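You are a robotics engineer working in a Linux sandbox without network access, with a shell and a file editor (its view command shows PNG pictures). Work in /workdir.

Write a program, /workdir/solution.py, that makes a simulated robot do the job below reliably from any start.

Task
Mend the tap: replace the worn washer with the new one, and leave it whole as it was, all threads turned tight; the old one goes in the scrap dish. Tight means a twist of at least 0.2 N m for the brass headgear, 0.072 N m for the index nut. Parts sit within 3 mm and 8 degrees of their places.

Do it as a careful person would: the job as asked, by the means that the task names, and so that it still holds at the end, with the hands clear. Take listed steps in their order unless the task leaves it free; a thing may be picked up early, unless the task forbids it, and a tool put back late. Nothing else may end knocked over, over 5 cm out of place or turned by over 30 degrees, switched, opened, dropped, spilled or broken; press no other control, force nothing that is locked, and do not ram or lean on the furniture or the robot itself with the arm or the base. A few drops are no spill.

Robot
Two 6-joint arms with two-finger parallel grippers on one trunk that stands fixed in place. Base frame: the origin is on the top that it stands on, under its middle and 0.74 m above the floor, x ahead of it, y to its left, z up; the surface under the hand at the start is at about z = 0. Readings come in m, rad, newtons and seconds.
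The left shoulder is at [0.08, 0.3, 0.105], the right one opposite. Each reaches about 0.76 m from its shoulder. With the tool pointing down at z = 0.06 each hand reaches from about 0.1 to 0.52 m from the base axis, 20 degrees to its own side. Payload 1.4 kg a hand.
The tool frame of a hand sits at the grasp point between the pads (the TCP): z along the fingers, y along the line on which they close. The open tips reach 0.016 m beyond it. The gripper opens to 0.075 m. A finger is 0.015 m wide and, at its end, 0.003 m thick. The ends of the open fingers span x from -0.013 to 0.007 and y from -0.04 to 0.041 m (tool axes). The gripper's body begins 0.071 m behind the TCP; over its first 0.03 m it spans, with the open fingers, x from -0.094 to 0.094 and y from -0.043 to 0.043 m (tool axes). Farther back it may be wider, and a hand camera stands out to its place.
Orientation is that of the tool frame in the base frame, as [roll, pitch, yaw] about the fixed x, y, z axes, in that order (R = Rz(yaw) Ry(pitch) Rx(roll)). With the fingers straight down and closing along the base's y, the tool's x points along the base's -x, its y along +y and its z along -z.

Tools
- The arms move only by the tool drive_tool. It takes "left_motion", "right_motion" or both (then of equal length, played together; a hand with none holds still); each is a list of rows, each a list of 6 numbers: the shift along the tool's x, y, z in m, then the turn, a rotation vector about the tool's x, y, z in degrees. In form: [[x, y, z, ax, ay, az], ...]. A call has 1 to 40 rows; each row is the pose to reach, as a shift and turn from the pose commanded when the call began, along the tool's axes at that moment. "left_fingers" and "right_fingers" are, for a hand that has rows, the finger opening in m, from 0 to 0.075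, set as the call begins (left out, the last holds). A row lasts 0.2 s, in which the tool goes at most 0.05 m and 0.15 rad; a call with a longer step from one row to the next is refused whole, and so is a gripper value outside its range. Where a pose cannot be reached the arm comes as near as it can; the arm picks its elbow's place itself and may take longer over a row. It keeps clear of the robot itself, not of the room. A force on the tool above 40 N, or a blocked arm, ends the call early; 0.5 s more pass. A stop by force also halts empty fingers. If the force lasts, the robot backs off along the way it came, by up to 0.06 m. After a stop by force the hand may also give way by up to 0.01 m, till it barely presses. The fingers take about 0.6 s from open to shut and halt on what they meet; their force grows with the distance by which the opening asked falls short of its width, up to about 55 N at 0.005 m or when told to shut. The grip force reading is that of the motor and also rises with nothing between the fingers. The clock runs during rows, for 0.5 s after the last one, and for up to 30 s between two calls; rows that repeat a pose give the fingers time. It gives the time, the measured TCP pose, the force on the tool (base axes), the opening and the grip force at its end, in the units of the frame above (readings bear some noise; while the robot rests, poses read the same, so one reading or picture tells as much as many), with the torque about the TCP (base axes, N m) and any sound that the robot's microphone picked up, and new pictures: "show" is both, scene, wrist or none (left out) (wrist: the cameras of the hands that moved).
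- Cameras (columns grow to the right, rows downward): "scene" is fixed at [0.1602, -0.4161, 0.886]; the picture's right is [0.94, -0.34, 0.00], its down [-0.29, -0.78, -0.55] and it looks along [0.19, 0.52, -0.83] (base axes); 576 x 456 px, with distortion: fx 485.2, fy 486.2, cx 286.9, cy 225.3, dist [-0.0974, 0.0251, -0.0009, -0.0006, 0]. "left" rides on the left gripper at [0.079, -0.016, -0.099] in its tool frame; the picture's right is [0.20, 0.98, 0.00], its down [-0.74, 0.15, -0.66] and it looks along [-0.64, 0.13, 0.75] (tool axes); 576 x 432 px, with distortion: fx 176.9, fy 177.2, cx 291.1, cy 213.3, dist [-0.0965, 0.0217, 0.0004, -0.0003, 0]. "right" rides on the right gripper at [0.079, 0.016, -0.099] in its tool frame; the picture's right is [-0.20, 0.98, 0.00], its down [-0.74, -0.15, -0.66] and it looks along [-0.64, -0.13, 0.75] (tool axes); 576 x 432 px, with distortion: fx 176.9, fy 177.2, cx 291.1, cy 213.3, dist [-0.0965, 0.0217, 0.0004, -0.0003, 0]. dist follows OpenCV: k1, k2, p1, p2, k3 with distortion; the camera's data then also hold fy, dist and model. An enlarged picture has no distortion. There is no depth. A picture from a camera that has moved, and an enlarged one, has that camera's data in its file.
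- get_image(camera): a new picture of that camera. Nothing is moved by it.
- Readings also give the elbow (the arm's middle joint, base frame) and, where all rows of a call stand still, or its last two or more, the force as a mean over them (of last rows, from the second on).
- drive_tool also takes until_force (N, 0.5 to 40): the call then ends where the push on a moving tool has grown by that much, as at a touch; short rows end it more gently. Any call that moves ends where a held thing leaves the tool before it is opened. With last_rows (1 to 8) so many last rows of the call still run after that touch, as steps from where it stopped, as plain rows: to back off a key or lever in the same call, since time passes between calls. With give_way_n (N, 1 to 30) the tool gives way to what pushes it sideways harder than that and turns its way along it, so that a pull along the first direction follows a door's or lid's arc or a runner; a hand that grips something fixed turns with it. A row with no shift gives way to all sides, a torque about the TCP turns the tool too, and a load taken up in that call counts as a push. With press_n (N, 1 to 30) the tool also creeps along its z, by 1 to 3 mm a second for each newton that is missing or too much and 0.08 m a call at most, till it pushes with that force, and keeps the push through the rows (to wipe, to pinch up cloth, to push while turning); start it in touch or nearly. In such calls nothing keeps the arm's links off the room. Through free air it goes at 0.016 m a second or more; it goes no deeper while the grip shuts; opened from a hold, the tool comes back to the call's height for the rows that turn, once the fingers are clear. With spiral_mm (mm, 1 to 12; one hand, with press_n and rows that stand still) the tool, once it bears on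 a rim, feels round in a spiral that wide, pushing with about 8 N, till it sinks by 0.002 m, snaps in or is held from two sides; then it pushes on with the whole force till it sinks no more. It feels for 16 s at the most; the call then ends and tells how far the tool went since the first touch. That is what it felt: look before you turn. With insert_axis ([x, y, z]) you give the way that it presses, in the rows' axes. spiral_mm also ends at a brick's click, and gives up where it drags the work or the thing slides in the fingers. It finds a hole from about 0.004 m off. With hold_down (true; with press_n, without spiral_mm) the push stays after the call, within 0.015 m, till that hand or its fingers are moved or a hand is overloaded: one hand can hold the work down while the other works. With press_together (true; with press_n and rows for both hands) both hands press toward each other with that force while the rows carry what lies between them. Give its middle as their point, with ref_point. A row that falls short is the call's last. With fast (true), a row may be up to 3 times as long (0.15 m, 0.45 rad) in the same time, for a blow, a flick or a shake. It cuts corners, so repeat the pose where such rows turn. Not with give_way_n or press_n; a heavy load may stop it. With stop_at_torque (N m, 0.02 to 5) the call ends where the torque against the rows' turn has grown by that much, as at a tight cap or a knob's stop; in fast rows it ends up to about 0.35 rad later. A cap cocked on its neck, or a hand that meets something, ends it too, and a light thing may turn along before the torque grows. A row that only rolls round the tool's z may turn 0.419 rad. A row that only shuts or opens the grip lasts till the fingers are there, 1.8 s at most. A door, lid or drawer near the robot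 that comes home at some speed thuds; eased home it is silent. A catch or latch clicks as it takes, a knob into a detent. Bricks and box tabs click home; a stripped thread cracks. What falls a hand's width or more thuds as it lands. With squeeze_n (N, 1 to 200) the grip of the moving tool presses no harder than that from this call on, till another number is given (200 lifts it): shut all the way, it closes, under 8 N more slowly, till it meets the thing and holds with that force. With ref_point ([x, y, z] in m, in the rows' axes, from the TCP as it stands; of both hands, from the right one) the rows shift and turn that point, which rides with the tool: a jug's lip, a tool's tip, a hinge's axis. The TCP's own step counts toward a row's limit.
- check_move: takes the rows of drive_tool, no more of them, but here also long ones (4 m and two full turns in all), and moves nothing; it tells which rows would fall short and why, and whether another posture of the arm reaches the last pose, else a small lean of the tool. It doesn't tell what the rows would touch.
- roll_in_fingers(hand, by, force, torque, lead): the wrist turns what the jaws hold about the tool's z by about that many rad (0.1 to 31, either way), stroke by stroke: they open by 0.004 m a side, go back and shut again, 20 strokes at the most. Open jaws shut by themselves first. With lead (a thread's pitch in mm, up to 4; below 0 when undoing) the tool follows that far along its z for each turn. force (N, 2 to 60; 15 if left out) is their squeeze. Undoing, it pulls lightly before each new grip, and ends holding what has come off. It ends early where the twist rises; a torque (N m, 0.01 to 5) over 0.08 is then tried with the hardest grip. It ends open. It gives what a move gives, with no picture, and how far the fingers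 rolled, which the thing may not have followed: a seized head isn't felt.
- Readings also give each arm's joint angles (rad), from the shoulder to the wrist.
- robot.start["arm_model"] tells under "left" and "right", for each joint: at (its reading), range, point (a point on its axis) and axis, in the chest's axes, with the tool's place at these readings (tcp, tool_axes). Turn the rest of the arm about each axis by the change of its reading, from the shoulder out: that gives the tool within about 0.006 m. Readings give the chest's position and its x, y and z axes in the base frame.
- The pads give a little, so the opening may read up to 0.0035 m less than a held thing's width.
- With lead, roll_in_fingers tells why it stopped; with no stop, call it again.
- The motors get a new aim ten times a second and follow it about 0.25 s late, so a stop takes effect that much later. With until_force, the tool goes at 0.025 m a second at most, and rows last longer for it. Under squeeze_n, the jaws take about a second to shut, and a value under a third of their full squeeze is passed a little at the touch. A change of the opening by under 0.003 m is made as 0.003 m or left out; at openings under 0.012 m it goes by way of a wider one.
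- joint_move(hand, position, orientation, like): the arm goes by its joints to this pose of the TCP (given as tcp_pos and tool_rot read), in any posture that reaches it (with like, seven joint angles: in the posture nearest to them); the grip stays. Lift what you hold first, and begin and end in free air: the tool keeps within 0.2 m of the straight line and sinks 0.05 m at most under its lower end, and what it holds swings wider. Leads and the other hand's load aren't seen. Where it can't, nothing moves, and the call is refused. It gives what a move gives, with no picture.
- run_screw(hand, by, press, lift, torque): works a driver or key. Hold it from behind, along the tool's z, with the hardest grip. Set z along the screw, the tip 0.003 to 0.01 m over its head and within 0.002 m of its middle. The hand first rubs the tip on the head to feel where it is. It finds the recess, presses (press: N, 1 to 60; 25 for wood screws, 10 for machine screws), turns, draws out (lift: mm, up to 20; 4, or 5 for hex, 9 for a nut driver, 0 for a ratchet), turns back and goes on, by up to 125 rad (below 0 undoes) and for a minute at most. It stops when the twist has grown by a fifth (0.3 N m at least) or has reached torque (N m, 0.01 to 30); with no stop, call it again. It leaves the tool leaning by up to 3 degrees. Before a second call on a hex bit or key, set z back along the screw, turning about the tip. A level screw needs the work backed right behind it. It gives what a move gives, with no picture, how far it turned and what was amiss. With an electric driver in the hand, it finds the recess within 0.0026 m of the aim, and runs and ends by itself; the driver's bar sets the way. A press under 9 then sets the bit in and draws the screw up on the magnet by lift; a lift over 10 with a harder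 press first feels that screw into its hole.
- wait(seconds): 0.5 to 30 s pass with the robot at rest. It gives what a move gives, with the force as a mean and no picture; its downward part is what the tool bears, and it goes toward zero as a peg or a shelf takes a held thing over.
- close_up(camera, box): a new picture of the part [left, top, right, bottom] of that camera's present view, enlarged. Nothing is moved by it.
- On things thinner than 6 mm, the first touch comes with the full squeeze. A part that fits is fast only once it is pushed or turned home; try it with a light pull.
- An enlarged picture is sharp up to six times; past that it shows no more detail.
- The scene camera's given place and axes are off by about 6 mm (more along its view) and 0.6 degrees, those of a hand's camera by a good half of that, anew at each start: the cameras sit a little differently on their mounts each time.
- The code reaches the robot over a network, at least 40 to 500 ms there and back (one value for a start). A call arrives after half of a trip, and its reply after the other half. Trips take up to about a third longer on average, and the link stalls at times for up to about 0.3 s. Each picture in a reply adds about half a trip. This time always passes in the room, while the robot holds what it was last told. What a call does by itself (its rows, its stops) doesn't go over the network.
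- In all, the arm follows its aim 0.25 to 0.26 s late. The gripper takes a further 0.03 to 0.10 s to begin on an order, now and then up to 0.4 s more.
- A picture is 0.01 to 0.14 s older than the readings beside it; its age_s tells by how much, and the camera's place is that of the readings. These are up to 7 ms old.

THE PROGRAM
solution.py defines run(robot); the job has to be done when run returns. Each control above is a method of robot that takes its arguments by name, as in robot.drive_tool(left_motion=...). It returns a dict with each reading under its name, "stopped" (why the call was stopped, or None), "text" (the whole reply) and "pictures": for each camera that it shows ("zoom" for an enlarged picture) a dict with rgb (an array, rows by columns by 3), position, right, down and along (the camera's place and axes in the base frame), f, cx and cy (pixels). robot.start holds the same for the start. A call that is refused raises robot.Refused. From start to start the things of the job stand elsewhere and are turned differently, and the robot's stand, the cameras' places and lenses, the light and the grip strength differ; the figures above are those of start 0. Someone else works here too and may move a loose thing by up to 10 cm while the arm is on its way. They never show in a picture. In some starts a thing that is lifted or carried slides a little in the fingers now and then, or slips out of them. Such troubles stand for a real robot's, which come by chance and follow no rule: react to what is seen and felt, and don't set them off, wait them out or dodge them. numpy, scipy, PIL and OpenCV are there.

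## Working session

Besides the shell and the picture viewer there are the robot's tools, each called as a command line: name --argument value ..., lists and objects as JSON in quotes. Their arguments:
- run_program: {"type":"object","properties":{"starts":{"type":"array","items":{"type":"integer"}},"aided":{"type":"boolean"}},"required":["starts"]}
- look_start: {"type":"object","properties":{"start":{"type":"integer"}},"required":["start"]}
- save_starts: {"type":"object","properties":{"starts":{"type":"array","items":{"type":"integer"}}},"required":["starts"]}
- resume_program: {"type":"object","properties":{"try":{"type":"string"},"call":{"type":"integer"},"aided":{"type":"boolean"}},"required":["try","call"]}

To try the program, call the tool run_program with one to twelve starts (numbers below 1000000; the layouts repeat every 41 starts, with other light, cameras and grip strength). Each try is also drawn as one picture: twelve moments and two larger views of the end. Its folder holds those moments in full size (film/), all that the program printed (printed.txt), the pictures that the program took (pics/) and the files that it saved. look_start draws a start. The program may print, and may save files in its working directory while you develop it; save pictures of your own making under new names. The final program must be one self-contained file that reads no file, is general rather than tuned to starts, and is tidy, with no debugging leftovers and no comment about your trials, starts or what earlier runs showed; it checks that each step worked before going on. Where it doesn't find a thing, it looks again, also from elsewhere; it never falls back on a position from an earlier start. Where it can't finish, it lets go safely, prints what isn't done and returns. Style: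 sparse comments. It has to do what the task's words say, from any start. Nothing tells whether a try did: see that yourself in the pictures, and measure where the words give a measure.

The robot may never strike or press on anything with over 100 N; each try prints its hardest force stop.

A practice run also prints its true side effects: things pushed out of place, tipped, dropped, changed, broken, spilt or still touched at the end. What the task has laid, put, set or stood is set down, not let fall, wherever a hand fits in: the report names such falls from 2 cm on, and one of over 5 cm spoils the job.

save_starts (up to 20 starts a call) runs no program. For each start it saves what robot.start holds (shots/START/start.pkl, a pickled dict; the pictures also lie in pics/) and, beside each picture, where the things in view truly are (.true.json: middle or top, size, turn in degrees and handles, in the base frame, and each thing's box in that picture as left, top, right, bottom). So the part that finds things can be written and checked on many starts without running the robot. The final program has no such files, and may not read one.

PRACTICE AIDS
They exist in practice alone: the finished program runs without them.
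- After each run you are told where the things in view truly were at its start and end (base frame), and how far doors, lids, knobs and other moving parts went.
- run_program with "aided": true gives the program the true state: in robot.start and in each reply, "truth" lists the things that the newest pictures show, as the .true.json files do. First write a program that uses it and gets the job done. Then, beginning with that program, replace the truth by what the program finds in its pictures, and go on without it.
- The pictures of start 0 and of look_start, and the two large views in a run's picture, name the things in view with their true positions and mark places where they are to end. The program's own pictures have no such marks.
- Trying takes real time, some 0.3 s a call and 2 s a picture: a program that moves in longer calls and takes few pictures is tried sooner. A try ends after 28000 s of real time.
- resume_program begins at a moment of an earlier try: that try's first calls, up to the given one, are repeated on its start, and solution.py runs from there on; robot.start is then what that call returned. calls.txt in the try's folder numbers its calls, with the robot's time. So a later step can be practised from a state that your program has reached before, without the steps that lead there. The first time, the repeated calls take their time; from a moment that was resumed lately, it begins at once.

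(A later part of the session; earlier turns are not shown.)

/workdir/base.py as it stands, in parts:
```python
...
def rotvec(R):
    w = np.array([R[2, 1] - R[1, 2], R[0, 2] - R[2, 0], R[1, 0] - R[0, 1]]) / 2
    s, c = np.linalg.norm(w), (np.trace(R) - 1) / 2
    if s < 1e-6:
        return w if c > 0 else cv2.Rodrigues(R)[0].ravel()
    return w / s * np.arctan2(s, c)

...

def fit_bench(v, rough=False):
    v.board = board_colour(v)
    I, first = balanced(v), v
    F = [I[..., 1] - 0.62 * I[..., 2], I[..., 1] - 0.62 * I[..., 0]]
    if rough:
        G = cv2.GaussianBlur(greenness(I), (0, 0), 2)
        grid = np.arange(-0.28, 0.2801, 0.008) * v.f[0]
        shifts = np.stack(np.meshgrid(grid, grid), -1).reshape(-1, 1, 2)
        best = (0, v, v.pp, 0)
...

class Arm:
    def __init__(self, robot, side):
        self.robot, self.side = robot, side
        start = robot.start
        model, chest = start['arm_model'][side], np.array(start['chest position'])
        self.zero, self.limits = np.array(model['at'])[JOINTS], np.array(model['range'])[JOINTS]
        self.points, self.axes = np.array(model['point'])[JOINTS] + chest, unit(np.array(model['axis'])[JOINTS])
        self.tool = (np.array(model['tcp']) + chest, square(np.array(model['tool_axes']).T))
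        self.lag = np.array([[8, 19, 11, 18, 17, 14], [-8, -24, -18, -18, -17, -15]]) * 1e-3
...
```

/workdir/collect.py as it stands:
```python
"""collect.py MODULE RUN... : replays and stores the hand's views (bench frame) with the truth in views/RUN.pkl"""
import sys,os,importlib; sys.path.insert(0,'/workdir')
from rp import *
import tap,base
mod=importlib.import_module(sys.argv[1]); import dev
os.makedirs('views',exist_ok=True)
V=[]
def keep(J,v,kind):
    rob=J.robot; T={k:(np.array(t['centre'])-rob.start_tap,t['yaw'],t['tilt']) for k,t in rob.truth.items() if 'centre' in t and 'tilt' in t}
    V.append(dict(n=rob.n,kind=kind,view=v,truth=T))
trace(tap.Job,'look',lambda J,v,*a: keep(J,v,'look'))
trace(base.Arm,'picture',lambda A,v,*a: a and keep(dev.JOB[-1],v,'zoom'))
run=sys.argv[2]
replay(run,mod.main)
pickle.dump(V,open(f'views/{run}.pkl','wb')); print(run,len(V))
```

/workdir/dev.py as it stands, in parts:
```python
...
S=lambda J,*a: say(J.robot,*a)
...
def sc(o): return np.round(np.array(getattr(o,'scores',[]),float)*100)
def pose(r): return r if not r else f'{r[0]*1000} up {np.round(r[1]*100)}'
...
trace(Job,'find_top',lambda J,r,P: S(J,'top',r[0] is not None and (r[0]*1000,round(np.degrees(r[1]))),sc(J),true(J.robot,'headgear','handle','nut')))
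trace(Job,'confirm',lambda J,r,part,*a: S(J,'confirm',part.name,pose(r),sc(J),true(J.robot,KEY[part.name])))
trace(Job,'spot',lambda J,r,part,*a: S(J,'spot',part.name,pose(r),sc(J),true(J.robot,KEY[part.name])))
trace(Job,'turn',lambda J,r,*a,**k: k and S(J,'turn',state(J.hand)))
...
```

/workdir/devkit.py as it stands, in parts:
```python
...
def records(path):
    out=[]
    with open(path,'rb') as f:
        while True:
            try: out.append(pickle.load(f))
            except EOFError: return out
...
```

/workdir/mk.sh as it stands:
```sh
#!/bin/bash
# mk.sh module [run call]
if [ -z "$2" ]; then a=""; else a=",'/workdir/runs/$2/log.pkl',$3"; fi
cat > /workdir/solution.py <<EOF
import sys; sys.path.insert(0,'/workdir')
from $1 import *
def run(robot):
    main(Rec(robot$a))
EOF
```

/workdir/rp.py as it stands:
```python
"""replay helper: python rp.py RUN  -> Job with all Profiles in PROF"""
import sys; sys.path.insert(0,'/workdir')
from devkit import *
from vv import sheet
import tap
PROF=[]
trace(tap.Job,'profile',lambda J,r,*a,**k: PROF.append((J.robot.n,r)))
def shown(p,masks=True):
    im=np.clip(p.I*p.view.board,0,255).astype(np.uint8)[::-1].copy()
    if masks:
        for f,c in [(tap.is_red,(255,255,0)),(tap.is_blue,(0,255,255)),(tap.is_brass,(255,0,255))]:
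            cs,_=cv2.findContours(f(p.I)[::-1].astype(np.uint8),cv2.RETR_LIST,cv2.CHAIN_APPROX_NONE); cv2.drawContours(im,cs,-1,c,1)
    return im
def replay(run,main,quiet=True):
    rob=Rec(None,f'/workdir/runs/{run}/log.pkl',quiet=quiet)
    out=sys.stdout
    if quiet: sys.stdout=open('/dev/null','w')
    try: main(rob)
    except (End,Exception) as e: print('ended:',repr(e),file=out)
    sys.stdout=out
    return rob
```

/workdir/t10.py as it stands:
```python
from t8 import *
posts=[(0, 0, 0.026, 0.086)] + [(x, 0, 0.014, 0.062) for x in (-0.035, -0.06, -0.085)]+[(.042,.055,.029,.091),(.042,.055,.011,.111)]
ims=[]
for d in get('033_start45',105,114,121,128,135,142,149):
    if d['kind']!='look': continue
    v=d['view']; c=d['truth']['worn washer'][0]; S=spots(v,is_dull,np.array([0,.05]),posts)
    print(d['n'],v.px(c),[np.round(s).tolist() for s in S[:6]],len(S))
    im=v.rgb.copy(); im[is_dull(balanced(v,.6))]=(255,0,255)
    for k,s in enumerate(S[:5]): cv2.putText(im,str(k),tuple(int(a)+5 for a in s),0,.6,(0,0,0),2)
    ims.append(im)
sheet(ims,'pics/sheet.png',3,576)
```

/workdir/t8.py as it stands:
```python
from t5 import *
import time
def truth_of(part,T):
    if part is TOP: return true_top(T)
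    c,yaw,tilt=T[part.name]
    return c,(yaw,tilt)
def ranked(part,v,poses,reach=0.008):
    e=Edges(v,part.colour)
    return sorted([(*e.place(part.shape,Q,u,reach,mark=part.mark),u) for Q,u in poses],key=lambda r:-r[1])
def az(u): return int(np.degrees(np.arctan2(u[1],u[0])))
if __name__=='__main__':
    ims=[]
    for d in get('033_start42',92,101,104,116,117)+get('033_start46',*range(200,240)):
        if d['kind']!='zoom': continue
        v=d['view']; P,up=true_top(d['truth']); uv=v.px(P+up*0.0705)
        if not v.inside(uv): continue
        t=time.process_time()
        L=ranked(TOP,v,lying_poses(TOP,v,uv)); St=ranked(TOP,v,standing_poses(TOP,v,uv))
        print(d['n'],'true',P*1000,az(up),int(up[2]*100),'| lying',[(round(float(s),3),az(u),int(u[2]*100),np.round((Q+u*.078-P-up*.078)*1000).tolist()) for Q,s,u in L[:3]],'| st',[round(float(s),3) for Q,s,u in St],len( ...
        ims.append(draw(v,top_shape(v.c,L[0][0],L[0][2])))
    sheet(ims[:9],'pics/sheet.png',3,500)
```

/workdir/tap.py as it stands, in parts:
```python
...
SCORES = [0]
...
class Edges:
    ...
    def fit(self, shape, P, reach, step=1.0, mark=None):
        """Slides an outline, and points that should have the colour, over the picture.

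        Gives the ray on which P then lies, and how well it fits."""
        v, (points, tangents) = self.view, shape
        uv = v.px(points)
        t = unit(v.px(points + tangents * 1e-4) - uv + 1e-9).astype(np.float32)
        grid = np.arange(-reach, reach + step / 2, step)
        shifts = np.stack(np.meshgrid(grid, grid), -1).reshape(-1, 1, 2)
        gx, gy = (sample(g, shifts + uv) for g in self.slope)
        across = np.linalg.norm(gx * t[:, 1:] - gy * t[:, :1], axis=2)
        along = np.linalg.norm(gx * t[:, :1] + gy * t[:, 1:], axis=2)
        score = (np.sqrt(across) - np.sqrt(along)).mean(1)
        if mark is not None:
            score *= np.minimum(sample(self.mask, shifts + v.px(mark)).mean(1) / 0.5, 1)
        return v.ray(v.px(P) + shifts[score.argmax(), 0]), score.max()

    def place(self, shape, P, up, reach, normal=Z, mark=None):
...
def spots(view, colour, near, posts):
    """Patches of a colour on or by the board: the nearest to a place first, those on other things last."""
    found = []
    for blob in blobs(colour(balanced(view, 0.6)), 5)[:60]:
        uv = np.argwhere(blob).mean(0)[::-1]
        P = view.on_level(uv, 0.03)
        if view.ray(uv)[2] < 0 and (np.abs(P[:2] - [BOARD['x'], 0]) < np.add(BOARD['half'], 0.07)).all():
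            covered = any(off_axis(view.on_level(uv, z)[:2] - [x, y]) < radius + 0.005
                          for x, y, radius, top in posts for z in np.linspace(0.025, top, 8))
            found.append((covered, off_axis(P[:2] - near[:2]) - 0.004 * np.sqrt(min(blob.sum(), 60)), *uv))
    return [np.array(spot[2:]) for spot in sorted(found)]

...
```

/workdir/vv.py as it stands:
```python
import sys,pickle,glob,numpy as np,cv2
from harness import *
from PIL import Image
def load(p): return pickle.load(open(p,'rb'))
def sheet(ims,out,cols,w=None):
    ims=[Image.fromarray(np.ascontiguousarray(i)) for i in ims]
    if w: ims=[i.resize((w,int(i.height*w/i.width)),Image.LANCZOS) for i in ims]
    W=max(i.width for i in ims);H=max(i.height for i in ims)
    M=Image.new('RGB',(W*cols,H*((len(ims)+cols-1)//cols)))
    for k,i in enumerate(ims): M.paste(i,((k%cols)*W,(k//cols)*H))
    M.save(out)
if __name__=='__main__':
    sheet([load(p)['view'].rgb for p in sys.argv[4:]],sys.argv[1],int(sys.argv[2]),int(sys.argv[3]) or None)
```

View /workdir/pics/sheet.png

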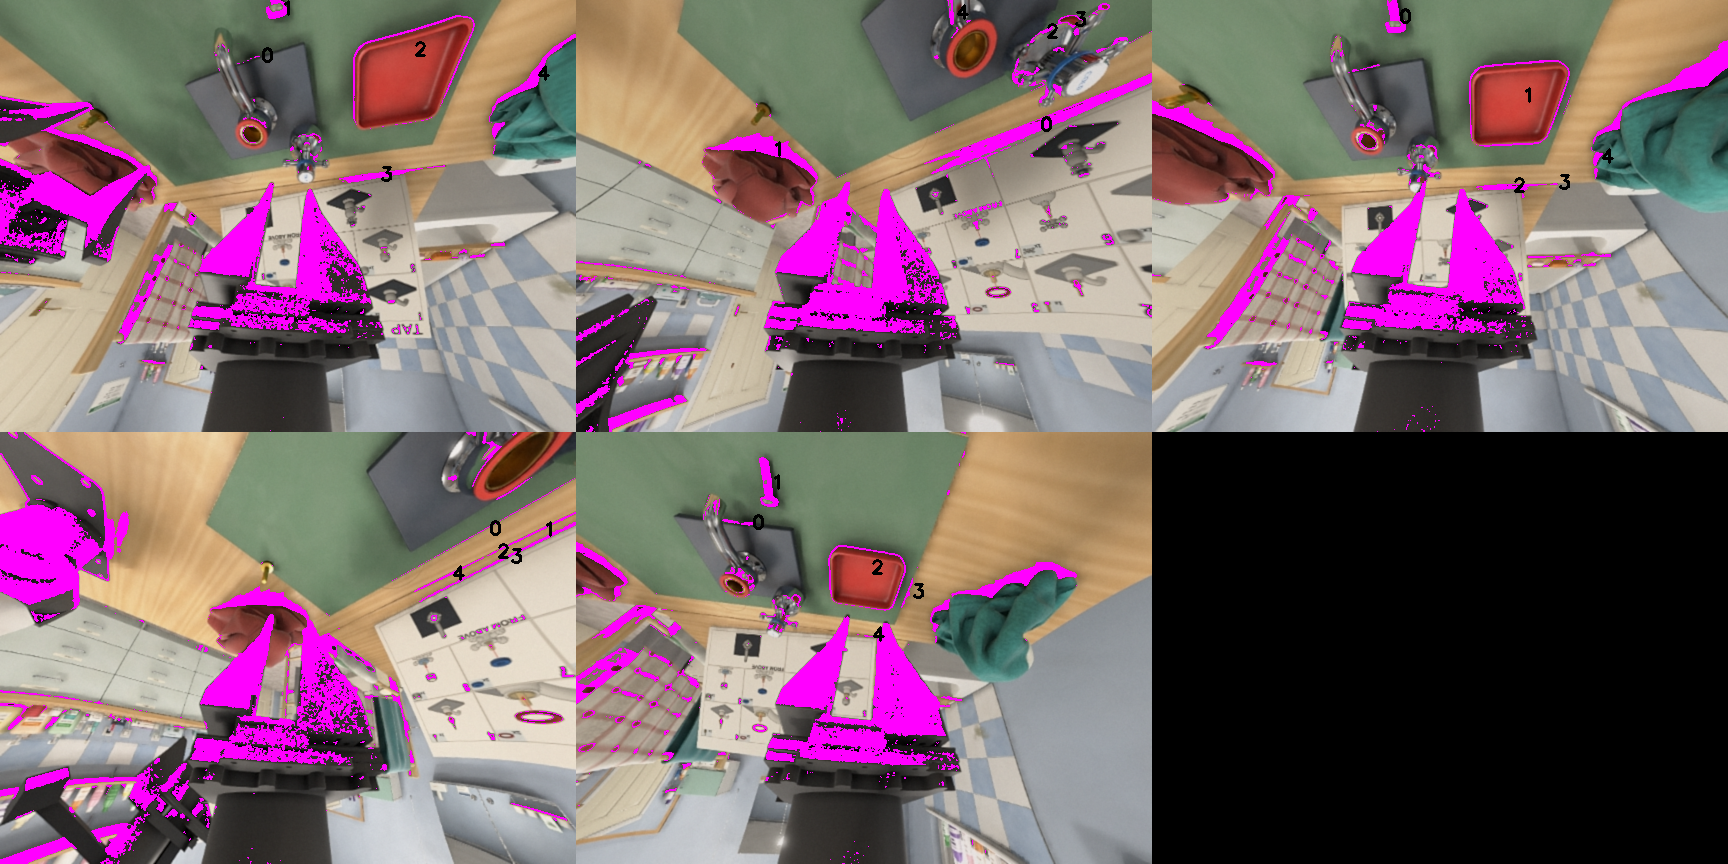

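```bash
cd /workdir && python - <<'E'
s=open('tap.py').read()
s=s.replace('''"""Patches of a colour on or by the board: the nearest to a place first, those on other things last."""''','''"""Patches of a colour on or by the board: the nearest to a place first, fringes and those on posts last."""''')
s=s.replace('''            found.append((covered, off_axis''','''            thin = not cv2.erode(np.uint8(blob), np.ones((3, 3))).any()
            found.append((covered + thin / 2, off_axis''')
open('tap.py','w').write(s)
s=open('dev.py').read()
s=s.replace("S(J,'confirm',part.name,pose(r),sc(J),","S(J,'confirm',part.name,pose(r),round(float(SCORES[0]),3),").replace("S(J,'spot',part.name,pose(r),sc(J),","S(J,'spot',part.name,pose(r),round(float(SCORES[0]),3),")
open('dev.py','w').write(s)
E
python t10.py; ./mk.sh dev7 033_start42 87
```

```text
105 [272.24 -19.91] [[276.0, 10.0], [375.0, 175.0], [532.0, 75.0], [497.0, 128.0], [169.0, 206.0], [256.0, 56.0]] 17
114 [ 1819.11 -4641.24] [[460.0, 126.0], [191.0, 151.0], [466.0, 33.0], [494.0, 20.0], [375.0, 13.0], [445.0, 74.0]] 15
121 [239.5   -1.19] [[243.0, 18.0], [365.0, 97.0], [356.0, 187.0], [444.0, 158.0], [56.0, 131.0], [402.0, 184.0]] 22
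128 [  6208.19 -10714.45] [[505.0, 125.0], [484.0, 97.0], [538.0, 98.0], [492.0, 121.0], [447.0, 143.0], [488.0, 20.0]] 10
135 [190.83  50.13] [[171.0, 91.0], [191.0, 51.0], [331.0, 161.0], [363.0, 180.0], [27.0, 133.0], [291.0, 137.0]] 21
```

resume_program --try "033_start42" --call 87 --aided true

```text
start 42: the program ran to its end; ended at 566 s after 243 calls; force stops 1, the hardest at 40 N; side effects: none; picture: runs/036_start42/film.png
truly, at the start (base frame, m): new washer middle [0.463, 0.051, 0.029], turned 140.0 degrees; brass headgear middle [0.375, 0.2, 0.1], turned -90.0 degrees; chrome shroud middle [0.375, 0.2, 0.086], turned -90.0 degrees; cross handle middle [0.375, 0.2, 0.121], turned -90.0 degrees; marker ring middle [0.375, 0.2, 0.129], turned -90.0 degrees; index nut middle [0.375, 0.2, 0.139], turned -90.0 degrees; tap scrap top [0.375, 0.375, 0.013], turned -90.0 degrees; red shorts middle [0.412, -0.195, 0.033], its own corners (two of the hem, then the upper outer ends) [[0.363, -0.184, 0.001], [0.369, -0.302, 0.001], [0.478, -0.314, 0.004], [0.504, -0.166, 0.003]], the middle of its top edge [0.433, -0.271, 0.001], 18% lying open; scrap dish middle [0.375, 0.375, 0.02], turned -90.0 degrees; spare tap body middle [0.358, 0.2, 0.039], turned -90.0 degrees; tap mending board middle [0.345, 0.2, 0.005], turned -90.0 degrees; tap leaflet middle [0.656, 0.23, 0.133], turned -89.0 degrees; teal t-shirt middle [0.419, 0.625, 0.035], its own corners (two of the hem, then the upper outer ends) [[0.338, 0.63, 0.002], [0.414, 0.648, 0.001], [0.435, 0.527, 0.001], [0.358, 0.698, 0.003]], the middle of its top edge [0.511, 0.572, 0.002], 17% lying open; tea towel middle [0.722, -0.161, 0.191], its own corners [[0.856, -0.15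, 0.088], [0.611, -0.15, 0.066], [0.593, -0.172, 0.082], [0.833, -0.166, 0.065]], 10% lying open
truly, at the end (base frame, m): new washer middle [0.516, 0.052, 0.007], turned 36.0 degrees; fibre seal middle [0.374, 0.199, 0.069], turned -89.0 degrees; chrome shroud middle [0.419, 0.256, 0.051], turned 88.0 degrees; cross handle middle [0.419, 0.255, 0.085], turned 48.0 degrees; marker ring middle [0.419, 0.255, 0.093], turned 48.0 degrees; index nut middle [0.419, 0.255, 0.103], turned 48.0 degrees; worn washer middle [0.373, 0.375, 0.033], turned -63.0 degrees; tap scrap top [0.375, 0.375, 0.013], turned -90.0 degrees; tap leaflet middle [0.656, 0.23, 0.133], turned -89.0 degrees; spare tap body middle [0.358, 0.2, 0.039], turned -90.0 degrees; tap mending board middle [0.345, 0.2, 0.005], turned -90.0 degrees; red shorts middle [0.412, -0.195, 0.033], its own corners (two of the hem, then the upper outer ends) [[0.363, -0.184, 0.001], [0.369, -0.302, 0.001], [0.478, -0.314, 0.004], [0.504, -0.166, 0.003]], the middle of its top edge [0.433, -0.271, 0.001], 18% lying open; scrap dish middle [0.375, 0.375, 0.02], turned -90.0 degrees; tea towel middle [0.722, -0.161, 0.191], its own corners [[0.856, -0.15, 0.088], [0.611, -0.15, 0.066], [0.593, -0.172, 0.082], [0.833, -0.166, 0.065]], 10% lying open
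plan [['open_tap', 0.11], ['fit_washer', 0.2]]
LOST top of the tap at call 87
LOST top of the tap at call 115
LOST new washer at call 205
Stopped, as the new washer was not found. Not done: fit the new washer; screw the top back in; tighten both threads
```

```bash
cd /workdir && cut -c1-230 runs/036_start42/dev.txt | head -120
```

```text
87 !! LOST top of the tap p [17.2 20.2 96.3] yaw -11 tilt 16.2 side 0.1 gap 0.0 Tz 0.01
88 == top_parked False t 206
89 nut None headgear [85 67 29] y33 t83 | handle [76 86 31] y33 t83 | nut [ 68 102  34] y33 t83
91 look p [ 17.4  17.5 160.7] yaw -11 tilt 15.7 side 0.1 gap 33.9 Tz 0.02
94 look p [ 92.8  36.1 159.2] yaw -42 tilt 19.5 side 3.3 gap 33.9 Tz -0.01
95 confirm top of the tap [103.3  32.4  21.1] up [-46.  87.  15.] 0.191 headgear [85 67 29] y33 t83
95 spot top of the tap [103.3  32.4  21.1] up [-46.  87.  15.] 0.191 headgear [85 67 29] y33 t83
97 == stand_back None t 220
97 stance [ 65.8 102.9  33.1] 116.09333150223088
101 look p [ 82.6 115.2  48.8] yaw 118 tilt -15.2 side -2.4 gap 33.9 Tz -0.02
102 confirm top of the tap [100.   30.   21.1] up [-43.  89.  15.] 0.114 headgear [85 67 29] y33 t83
112 reach [63.2 99.2 27.3] p [63.4 98.8 27. ] yaw 116 tilt -13.9 side 5.2 gap 33.9 Tz -0.01
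113 grip True p [ 65.4 100.1  27. ] yaw 116 tilt -13.9 side 4.8 gap 19.6 Tz -0.01 7.9
113 take_lying 67.74493365982863 p [99.6 29.8 21.1] yaw 116 tilt -13.9 side 4.8 gap 19.6 Tz -0.01
114   ## stopped in row 12 (left hand): the held thing left the tool; the commanded pose is now the measured one
115 !! LOST top of the tap p [62.5 98.4 96.5] yaw 116 tilt -15.9 side -4.9 gap 0.0 Tz -0.01
116 == top_parked False t 254
119 look p [ 43.6  91.1 166. ] yaw 2 tilt 14.7 side -0.3 gap 33.9 Tz 0.00
120 spot top of the tap [82.7 71.1  9. ] up [  0.   0. 100.] 0.055 headgear [84 72 50] y63 t0
121 top (array([82.7, 69.9,  9. ]), 64) [21. 17.] headgear [84 72 50] y63 t0 | handle [84 72 71] y64 t0 | nut [84 72 89] y64 t0
121 stance [82.7 71.1 85.8] 12.855619380083352
125 look p [83.8 69.9 99.6] yaw 10 tilt 17.0 side -0.5 gap 33.9 Tz 0.05
126 confirm top of the tap [82.9 71.4  9. ] up [  0.   0. 100.] 0.151 headgear [84 72 50] y63 t0
134 reach [82.9 71.4 85.8] p [82.8 71.4 85.8] yaw 11 tilt 14.6 side 0.1 gap 33.9 Tz -0.03
135 grip True p [82.8 71.3 85.9] yaw 11 tilt 14.6 side 0.1 gap 18.9 Tz -0.01 59.2
136 == fetch None t 283
139 look p [ 47.   56.3 101.2] yaw -5 tilt 18.2 side 0.1 gap 18.9 Tz 0.02
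145 set down [42. 55. 23.] p [ 41.1  55.3 100.2] yaw -5 tilt 15.4 side 0.1 gap 39.9 Tz -0.03
145 == park_top None t 298
147 confirm top of the tap [43.6 54.5 23. ] up [  0.   0. 100.] 0.178 headgear [44 55 64] y47 t0
147 == top_parked True t 0
150 look p [  1.6  -2.9 100.1] yaw -16 tilt 18.8 side -0.2 gap 22.0 Tz -0.01
157 reach [ 0.   0.  75.5] p [-0.4  0.1 75.6] yaw -16 tilt 13.7 side 0.2 gap 22.0 Tz -0.03
158 grip True p [-0.4  0.  75.6] yaw -15 tilt 13.7 side 0.3 gap 6.6 Tz -0.04 49.9
164 == watch None t 330
165 gauge True [46.] p [  0.6  -0.4 117.4] yaw -15 tilt 15.0 side -0.0 gap 7.0 Tz 0.03 point [ 6.7  0.  46.4] lean 15.8 worn [  0   0 138] y-92 t1
165 == draw_worn None t 0
167 look p [  3.6 109.5 121.9] yaw 3 tilt 16.4 side 0.5 gap 7.0 Tz 0.06
167 stance [ -1.4 174.9  13. ] 0.0
170 look p [ -1.9 175.5  50.3] yaw 14 tilt 15.1 side 0.2 gap 7.0 Tz 0.02
176 set down [ -2.2 173.8  13. ] p [ -3.2 172.9  44.3] yaw 15 tilt 16.0 side 0.0 gap 25.9 Tz -0.03
176 == scrap_worn None t 347
178 look p [ -0.7 173.2 132.9] yaw 15 tilt 16.5 side -0.0 gap 25.9 Tz 0.03
179 spot worn washer [ -0.9 174.6   9. ] up [  0.   0. 100.] 0.141 worn [ -2 175  33] y-63 t0
179 == worn_scrapped True t 0
182 == stand_back None t 360
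184 look p [ -16.3 -109.9  159.5] yaw -31 tilt 14.6 side -0.9 gap 25.9 Tz -0.05
185 == stand_back None t 0
187 look p [  76.8 -143.4  166.6] yaw -63 tilt 25.7 side 7.4 gap 25.9 Tz 0.03
188 confirm new washer [  86.1 -147.7    9. ] up [  0.   0. 100.] 0.252 new [  88 -149   29] y140 t0
188 spot new washer [  86.1 -147.7    9. ] up [  0.   0. 100.] 0.252 new [  88 -149   29] y140 t0
188 stance [  86.1 -147.7   39.5] 0.0
188 == stand_back None t 0
192 look p [  84.7 -145.3   48.6] yaw -30 tilt 17.9 side 0.1 gap 25.9 Tz -0.01
193 confirm new washer [  88.1 -147.9    9. ] up [  0.   0. 100.] 0.313 new [  88 -149   29] y140 t0
198 reach [  88.1 -147.9   39.5] p [  88.5 -147.5   39. ] yaw -30 tilt 17.8 side 0.1 gap 25.9 Tz -0.02
199 grip True p [  88.8 -147.5   39. ] yaw -30 tilt 17.8 side 0.1 gap 6.6 Tz 0.00 50.7
200 == fetch None t 387
202 !! DROP new washer p [  67.2 -116.4  112.8] yaw -28 tilt 22.0 side 0.2 gap 6.6 Tz -0.06
203   ## heard: thud
204 !! DROPPED p [  69.8 -117.5  118.2] yaw -28 tilt 22.8 side 0.2 gap 0.0 Tz -0.05 new [ 141 -148    7] y36 t100
205 !! LOST new washer p [  69.8 -117.4  118.2] yaw -28 tilt 22.8 side 0.2 gap 0.0 Tz -0.01
206 == washer_seated False t 396
207 == stand_back None t 398
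209 look p [  47.7 -112.8  165.9] yaw -28 tilt 20.7 side 0.0 gap 25.9 Tz 0.01
210 == stand_back None t 0
212 look p [ 155.2 -151.6  149.2] yaw -60 tilt 30.3 side 10.2 gap 25.9 Tz 0.02
213 confirm new washer None 0.0 new [ 141 -148    7] y36 t100
213 spot new washer None 0.0 new [ 141 -148    7] y36 t100
214 == stand_back None t 405
215   ## stops so far: 1
215   ## stopped in row 10 (left hand): the arm was blocked; the commanded pose is now the measured one
216   ## stops so far: 1
217   ## stops so far: 1
218 look p [   0.1 -100.2  159.2] yaw -30 tilt 15.5 side 0.1 gap 25.9 Tz 0.03
220 spot new washer None 0.071 new [ 141 -148    7] y36 t100
221   ## stops so far: 1
222 look p [ 21.3 112.8 188.2] yaw 3 tilt 19.3 side 1.0 gap 25.9 Tz 0.01
223 == stand_back None t 0
224   ## stops so far: 1
225 look p [ 154.3 -151.3  147. ] yaw 6 tilt 29.5 side -9.5 gap 25.9 Tz -0.01
226 confirm new washer None -0.0 new [ 141 -148    7] y36 t100
226 spot new washer None -0.0 new [ 141 -148    7] y36 t100
227   ## stops so far: 1
227 == stand_back None t 423
228   ## stops so far: 1
229 look p [-104.9 -116.   106.3] yaw -46 tilt 4.2 side -1.7 gap 25.9 Tz -0.01
231 spot new washer None 0.0 new [ 141 -148    7] y36 t100
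232   ## stops so far: 1
233   ## stops so far: 1
234 look p [-59.9 189.8 161. ] yaw 22 tilt 14.1 side 0.4 gap 25.9 Tz 0.05
234 spot new washer None 0.0 new [ 141 -148    7] y36 t100
234 == stand_back None t 0
235   ## stops so far: 1
236 look p [  37.1 -201.7  169.1] yaw -39 tilt 24.6 side -0.7 gap 25.9 Tz -0.08
238 spot new washer None 0.0 new [ 141 -148    7] y36 t100
238 == stand_back None t 0
239   ## stops so far: 1
240 look p [-87.   -8.3 217.6] yaw -17 tilt 22.4 side -0.1 gap 25.9 Tz 0.04
241 spot new washer None -0.0 new [ 141 -148    7] y36 t100
242   ## stops so far: 1
243 look p [ 87.5   0.2 184. ] yaw -13 tilt 23.6 side -0.0 gap 25.9 Tz 0.03
244 == stand_back None t 0
245   ## stops so far: 2
245   ## stopped in row 10 (left hand): the arm was blocked; the commanded pose is now the measured one
246   ## stops so far: 2
247   ## stops so far: 2
248 look p [ 136.1 -159.1  172. ] yaw 7 tilt 27.9 side -13.1 gap 25.9 Tz 0.00
249 confirm new washer [ 164.2 -165.8    8.5] up [-92.  37.  -9.] 0.209 new [ 141 -148    7] y36 t100
249 spot new washer [ 164.2 -165.8    8.5] up [-92.  37.  -9.] 0.209 new [ 141 -148    7] y36 t100
249 == stand_back None t 0
249 stance [ 136.  -154.5    5.8] 5.681092442353169
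249 == stand_back None t 0
250   ## stops so far: 2
251   ## stops so far: 2
252   ## stops so far: 2
253 look p [ 136.2 -155.6   19.1] yaw -22 tilt 36.1 side -0.5 gap 25.9 Tz 0.03
254 confirm new washer None 0.094 new [ 141 -148    7] y36 t100
254 reach None p [ 136.2 -155.6   19.1] yaw -22 tilt 36.1 side -0.5 gap 25.9 Tz 0.03
255   ## stops so far: 2
```

```bash
cd /workdir && python - <<'E'
from devkit import *
R=records('runs/036_start42/log.pkl')
np.set_printoptions(precision=3)
for n in [211,214,215,216,217,242,244,245,246,247]:
    name,k,r=R[n]
    print(n,name,len(k.get('left_motion',[])),r.get('stopped'),np.array(r.get('left_tcp_pos',0)),np.array(r.get('left_joint angles',0)),np.array(r.get('left_contact_force',0)))
    if n in (215,245): print(np.round(np.array(k['left_motion']),3)); print(r['text'][:600])
print(R[0][2]['arm_model']['left']['range'])
E
```

```text
211 drive_tool 10 None [0.525 0.066 0.141] [ 0.473  0.955  0.     0.361  1.419  1.435 -0.641] [ 4.2 -2.   1.2]
214 drive_tool 5 None [0.528 0.065 0.16 ] [ 0.473  0.899  0.     0.403  1.375  1.436 -0.641] [ 0.7 -1.6 -0.4]
215 drive_tool 10 stopped in row 10 (left hand): the arm was blocked; the commanded pose is now the measured one [0.383 0.113 0.188] [ 0.538  0.401  0.     1.068  1.438  1.585 -0.049] [-4.8  2.1 -3.1]
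[[  0.013  -0.02   -0.028  -0.159   3.499  -5.978]
 [  0.026  -0.038  -0.041   0.14    6.724 -11.377]
 [  0.04   -0.055  -0.055   0.047   9.863 -16.622]
 [  0.054  -0.072  -0.068  -0.412  12.897 -21.699]
 [  0.068  -0.089  -0.081  -1.217  15.799 -26.592]
 [  0.081  -0.106  -0.094  -2.453  18.206 -31.277]
 [  0.081  -0.106  -0.094  -2.453  18.206 -31.277]
 [  0.081  -0.106  -0.094  -2.453  18.206 -31.277]
 [  0.081  -0.106  -0.094  -2.453  18.206 -31.277]
 [  0.078  -0.102  -0.083  -1.544  17.892 -30.918]]
t: 408.5
left_tcp_pos: [0.3834, 0.1127, 0.1884]
left_tool_rot: [3.115, 0.232, 2.554]
left_contact_force: [-4.8, 2.1, -3.1]
left_ft_torque: [-0.04, -0.05, 0.0]
left_finger_gap: 0.0259
left_grasp_force: 0.0
left_joint angles: [0.538, 0.401, 0.0, 1.068, 1.438, 1.585, -0.049]
left_elbow: [0.1661, 0.2369, 0.3479]
right_tcp_pos: [0.2942, -0.3474, 0.2551]
right_tool_rot: [-3.135, 0.576, 2.929]
right_contact_force: [-0.3, -0.1, 0.0]
right_ft_torque: [-0.02, 0.02, -0.02]
right_finger_gap: 0.0749
right_grasp_force: 0.1
right_joint angles: [-0.19, -0.356, 0.0, 1.634, 1.288, 1.59, 0.019]
right_elbow: [-0.
216 joint_move 0 None [0.38  0.115 0.181] [ 0.536  0.405  0.     1.091  1.438  1.585 -0.049] [-2.9  1.1 -2.6]
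217 drive_tool 5 None [0.383 0.113 0.177] [ 0.538  0.464  0.     1.023  1.492  1.587 -0.051] [-1.7  1.5 -2.1]
242 drive_tool 10 None [0.46  0.208 0.189] [ 0.237  0.545  0.     0.852  1.468  1.587 -0.049] [ 1.6 -0.4  1.5]
244 close_up 0 None 0 0 0
245 drive_tool 10 stopped in row 10 (left hand): the arm was blocked; the commanded pose is now the measured one [0.514 0.058 0.138] [0.499 0.986 0.    0.305 1.468 1.735 0.548] [ 0.   1.  -0.1]
[[ -0.027  -0.023   0.015  -1.469  -2.93   -3.309]
 [ -0.041  -0.045   0.024  -1.846  -4.485  -6.486]
 [ -0.055  -0.067   0.034  -2.032  -6.299  -9.917]
 [ -0.069  -0.089   0.044  -1.982  -8.352 -13.589]
 [ -0.082  -0.111   0.053  -1.649 -10.626 -17.49 ]
 [ -0.096  -0.132   0.063  -0.985 -13.11  -21.609]
 [ -0.096  -0.132   0.063  -0.985 -13.11  -21.609]
 [ -0.096  -0.132   0.063  -0.985 -13.11  -21.609]
 [ -0.096  -0.132   0.063  -0.985 -13.11  -21.609]
 [ -0.091  -0.128   0.053  -0.642 -12.498 -21.055]]
t: 451.4
left_tcp_pos: [0.5138, 0.0582, 0.1378]
left_tool_rot: [-3.072, 0.408, -3.045]
left_contact_force: [0.0, 1.0, -0.1]
left_ft_torque: [0.02, 0.01, -0.02]
left_finger_gap: 0.0259
left_grasp_force: 0.1
left_joint angles: [0.499, 0.986, 0.0, 0.305, 1.468, 1.735, 0.548]
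left_elbow: [0.2711, 0.1848, 0.2509]
right_tcp_pos: [0.2942, -0.3474, 0.2552]
right_tool_rot: [-3.135, 0.576, 2.929]
right_contact_force: [-0.4, -0.7, 0.2]
right_ft_torque: [0.01, -0.03, -0.03]
right_finger_gap: 0.0749
right_grasp_force: 0.1
right_joint angles: [-0.19, -0.356, 0.0, 1.634, 1.288, 1.59, 0.019]
right_elbow: [-0.
246 joint_move 0 None [0.509 0.061 0.128] [0.497 0.997 0.    0.319 1.485 1.735 0.548] [ 1.5 -0.8  0.6]
247 drive_tool 5 None [0.52  0.055 0.172] [0.497 0.897 0.    0.358 1.396 1.735 0.55 ] [ 2.  -0.7  0.8]
[[-2.58309, 3.01942], [-1.53589, 2.05949], [0.0, 0.0], [0.03491, 3.05433], [-1.53589, 1.53589], [0.03491, 3.10669], [-2.05949, 2.05949]]
```

View /workdir/runs/036_start42/film.png

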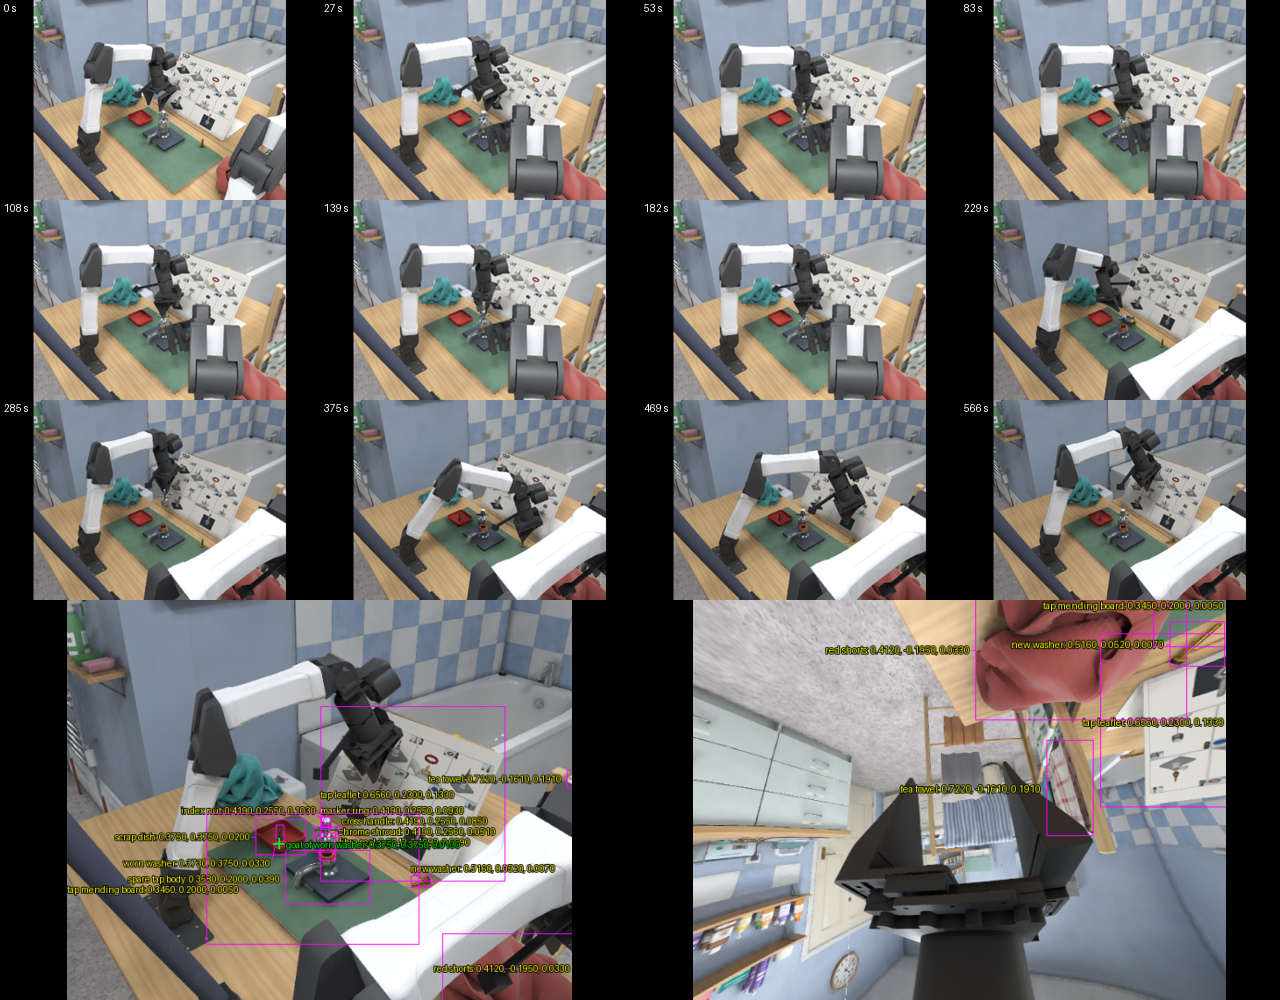

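```bash
cd /workdir && python collect.py dev7 036_start42 && python - <<'E'
from t8 import *
ims=[]
for d in get('036_start42',209,210,212,213,225,226,248,249,253,254,101,102):
    v=d['view']; im=v.rgb.copy()
    c=d['truth']['new washer'][0]; uv=v.px(c); cv2.circle(im,tuple(int(a) for a in uv),6,(0,0,255),2); cv2.putText(im,str(d['n']),(5,25),0,.8,(0,0,0),2); ims.append(im)
sheet(ims,'pics/sheet.png',4,460)
E
```

```text
036_start42 91
```

View /workdir/pics/sheet.png

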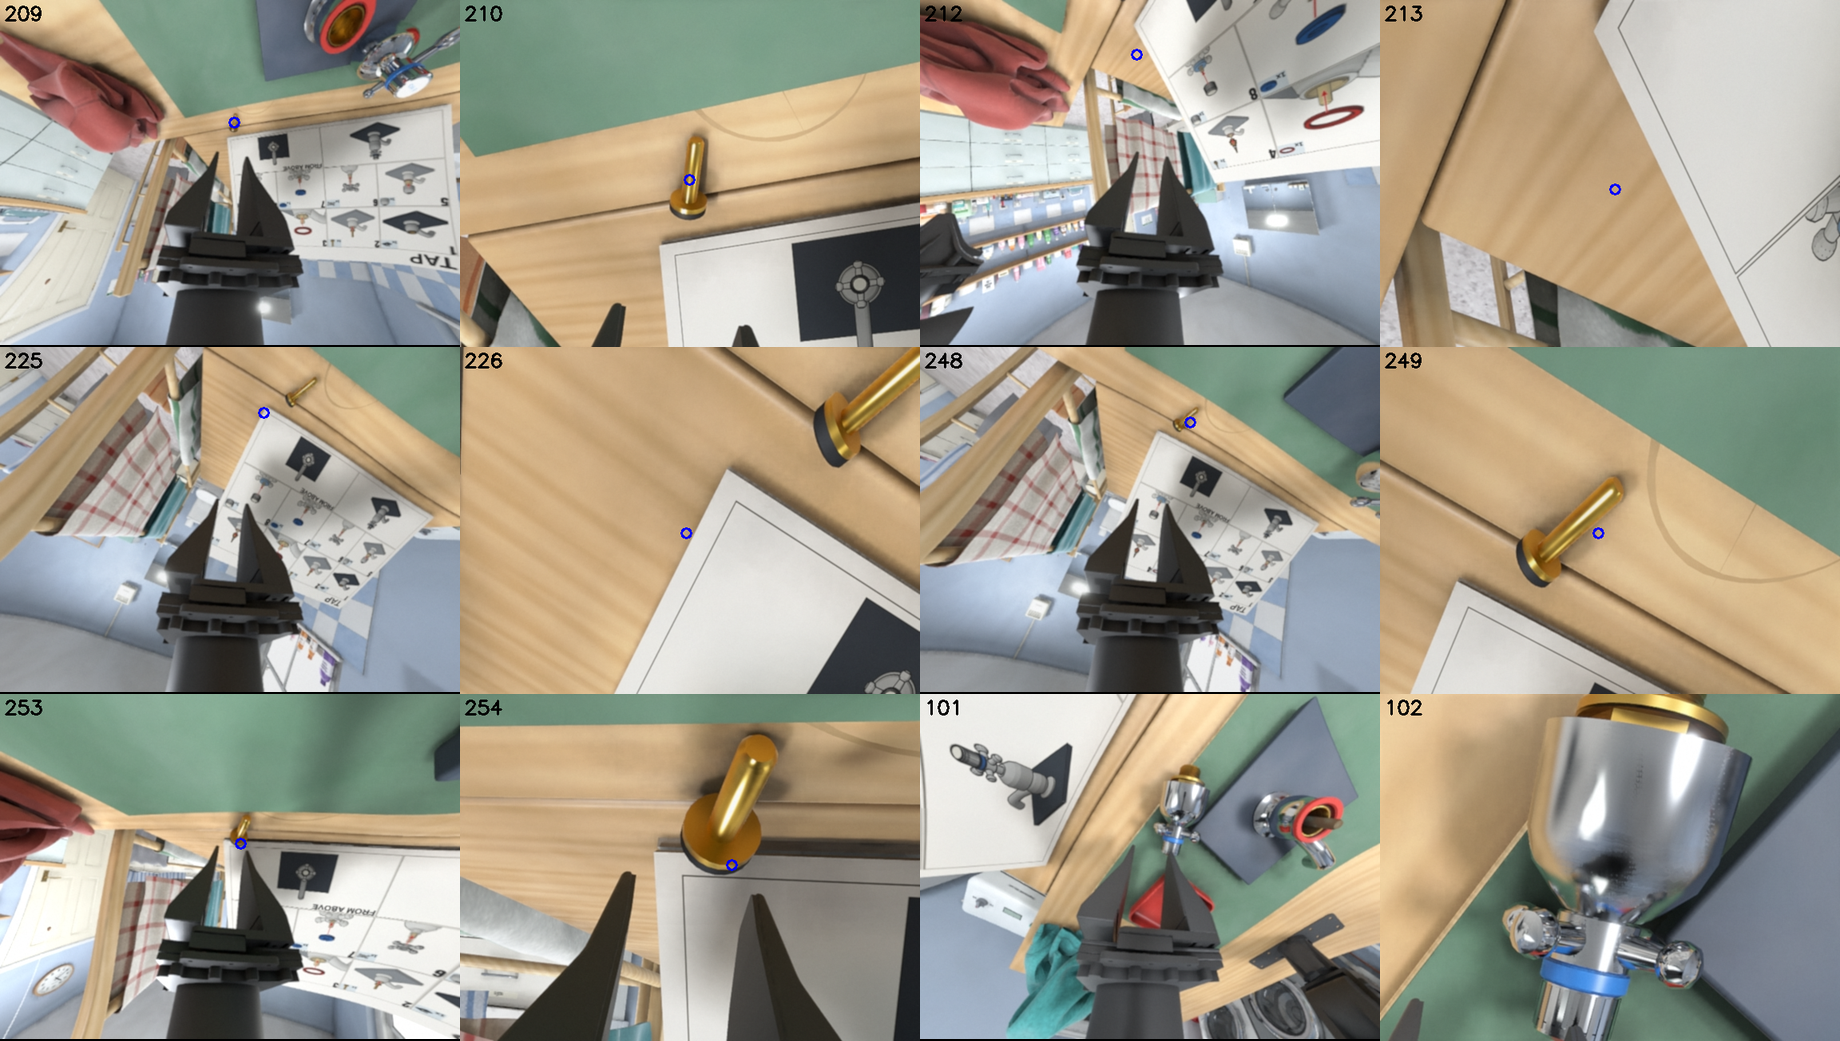

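```bash
cd /workdir && cat > t11.py <<'E'
import sys,importlib; sys.path.insert(0,'/workdir')
from rp import *
import tap,base
from base import *
mod=importlib.import_module(sys.argv[1]); import dev
src=open('base.py').read()
a=src.index('def fit_bench'); b=src.index('class Arm')
code=src[a:b].replace("    return v\n","    v.plate=int((np.abs(r) < 0.7)[kind==0].sum()); v.rough=rough; v.n=len(r)\n    return v\n")
exec(code,base.__dict__); tap.fit_bench=base.fit_bench
ROWS=[]
_c=Arm.correct
def correct(A,v):
    p,R=A.pose(); _c(A,v); p1,R1=A.pose()
    ROWS.append((A.robot.n,A.side,v.rough,v.support,v.plate,np.linalg.norm(p1-p)*1000,np.degrees(np.linalg.norm(rotvec(R1@R.T))),p1*1000))
Arm.correct=correct
replay(sys.argv[2],mod.main)
for r in ROWS:
    if r[2] or r[5]>6 or r[6]>2.5 or r[4]<30: print(sys.argv[2],r[0],r[1],'rough' if r[2] else 'fine','sup',r[3],'plate',r[4],f'd {r[5]:.1f} a {r[6]:.1f}',np.round(r[7]))
print(len(ROWS),'looks')
E
(python t11.py dev7 036_start42 > /tmp/a.txt 2>&1 &  for r in 44 47 48; do python t11.py dev 034_start$r; done > /tmp/b.txt 2>&1; wait); cat /tmp/a.txt /tmp/b.txt
```

```text
036_start42 6 left rough sup 256 plate 92 d 16.0 a 9.1 [-43.  -7. 215.]
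036_start42 13 right rough sup 263 plate 50 d 22.4 a 1.7 [ -38. -145.  205.]
036_start42 16 left fine sup 245 plate 86 d 7.6 a 0.7 [  3.   2. 156.]
036_start42 94 left fine sup 221 plate 77 d 9.9 a 0.7 [ 93.  36. 159.]
036_start42 101 left fine sup 122 plate 22 d 19.7 a 0.3 [ 83. 115.  49.]
036_start42 119 left fine sup 167 plate 21 d 8.1 a 0.8 [ 44.  91. 166.]
036_start42 125 left fine sup 111 plate 23 d 3.5 a 0.2 [ 84.  70. 100.]
036_start42 139 left fine sup 172 plate 21 d 4.0 a 0.2 [ 47.  56. 101.]
036_start42 163 right rough sup 267 plate 44 d 3.3 a 0.3 [ -51. -163.  197.]
036_start42 167 left fine sup 181 plate 38 d 7.9 a 0.4 [  4. 110. 122.]
036_start42 170 left fine sup 129 plate 6 d 2.4 a 0.5 [ -2. 176.  50.]
036_start42 178 left fine sup 155 plate 2 d 1.0 a 0.2 [ -1. 173. 133.]
036_start42 184 left fine sup 264 plate 88 d 17.5 a 0.7 [ -16. -110.  159.]
036_start42 187 left fine sup 130 plate 2 d 12.2 a 0.7 [  77. -143.  167.]
036_start42 192 left fine sup 139 plate 24 d 3.4 a 0.4 [  85. -145.   49.]
036_start42 222 left fine sup 179 plate 3 d 22.5 a 2.3 [ 21. 113. 188.]
036_start42 229 left rough sup 111 plate 27 d 84.1 a 11.7 [-105. -116.  106.]
036_start42 240 left rough sup 333 plate 64 d 58.2 a 6.2 [-87.  -8. 218.]
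036_start42 243 left fine sup 187 plate 50 d 18.4 a 5.0 [ 88.   0. 184.]
036_start42 248 left rough sup 119 plate 34 d 25.9 a 6.5 [ 136. -159.  172.]
036_start42 258 left fine sup 139 plate 19 d 9.1 a 4.8 [  61. -164.  173.]
036_start42 271 left rough sup 85 plate 5 d 21.1 a 1.4 [ 137. -140.   25.]
036_start42 276 left fine sup 170 plate 31 d 9.2 a 0.9 [  39. -150.  166.]
036_start42 286 left fine sup 272 plate 90 d 18.1 a 4.3 [ -5. -97. 145.]
036_start42 297 left rough sup 201 plate 21 d 30.0 a 4.6 [ -79. -189.  193.]
036_start42 307 left fine sup 177 plate 6 d 21.8 a 2.6 [-67. 209. 156.]
036_start42 310 left rough sup 104 plate 29 d 50.5 a 9.2 [ 136. -132.  215.]
036_start42 313 left rough sup 173 plate 26 d 36.0 a 7.6 [   9. -194.  151.]
036_start42 320 left fine sup 368 plate 41 d 33.9 a 10.6 [-106.   31.  137.]
036_start42 324 left rough sup 90 plate 4 d 33.6 a 11.2 [ 20. -20. 200.]
35 looks
034_start44 6 left rough sup 236 plate 1 d 6.7 a 3.2 [-53.   3. 194.]
034_start44 13 right rough sup 293 plate 40 d 10.1 a 2.7 [ -55. -170.  191.]
034_start44 16 left fine sup 203 plate 19 d 4.5 a 0.3 [ -3.   1. 167.]
034_start44 18 left fine sup 215 plate 14 d 2.2 a 0.4 [ -1.   2. 153.]
034_start44 75 left fine sup 193 plate 4 d 1.4 a 0.8 [42. 55. 99.]
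034_start44 98 left fine sup 207 plate 0 d 2.6 a 0.5 [ -5.  99. 120.]
034_start44 101 left fine sup 145 plate 0 d 1.7 a 0.2 [  1. 173.  54.]
034_start44 107 left fine sup 148 plate 0 d 0.3 a 0.2 [  1. 177. 131.]
034_start44 131 right rough sup 274 plate 47 d 1.6 a 0.2 [ -51. -161.  203.]
034_start44 154 left fine sup 186 plate 0 d 2.3 a 0.5 [ 38.  56. 163.]
034_start44 167 left fine sup 202 plate 22 d 1.2 a 0.3 [ 1.  1. 97.]
034_start44 170 left fine sup 204 plate 28 d 0.3 a 0.1 [ 0. -1. 92.]
034_start44 261 left fine sup 199 plate 28 d 1.0 a 0.6 [  2.   1. 151.]
21 looks
ended: End('replay differs at 126: drive_tool for close_up')
034_start47 6 left rough sup 258 plate 35 d 9.7 a 2.8 [-73.  -2. 200.]
034_start47 13 right rough sup 291 plate 51 d 9.7 a 2.4 [ -54. -172.  196.]
034_start47 16 left fine sup 193 plate 39 d 6.5 a 0.4 [  5.   0. 161.]
034_start47 87 left fine sup 144 plate 18 d 0.9 a 1.2 [40. 56. 99.]
034_start47 106 left fine sup 161 plate 1 d 2.4 a 0.2 [ -1.  98. 120.]
034_start47 109 left fine sup 132 plate 0 d 1.3 a 0.3 [ -1. 174.  52.]
034_start47 118 left fine sup 150 plate 0 d 0.6 a 0.1 [  2. 176. 130.]
10 looks
ended: End('replay differs at 192: drive_tool for close_up')
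034_start48 6 left rough sup 261 plate 65 d 4.6 a 1.3 [-44.   3. 197.]
034_start48 13 right rough sup 331 plate 53 d 20.6 a 4.5 [ -53. -182.  194.]
034_start48 16 left fine sup 215 plate 50 d 6.5 a 0.1 [ -6.  -1. 168.]
034_start48 104 left fine sup 152 plate 0 d 3.8 a 0.3 [ -4.  99. 120.]
034_start48 107 left fine sup 141 plate 0 d 1.3 a 0.4 [ -2. 174.  53.]
034_start48 114 left fine sup 157 plate 0 d 0.5 a 0.2 [  1. 174. 128.]
034_start48 120 left fine sup 258 plate 90 d 6.8 a 0.4 [  5. -99. 166.]
034_start48 129 left fine sup 93 plate 0 d 0.2 a 0.2 [  61. -228.   51.]
034_start48 153 right rough sup 285 plate 53 d 1.8 a 0.2 [ -55. -162.  198.]
034_start48 156 left fine sup 201 plate 36 d 6.6 a 0.3 [-7. -4. 84.]
034_start48 190 left fine sup 183 plate 25 d 3.0 a 0.2 [ 38.  54. 166.]
17 looks
```

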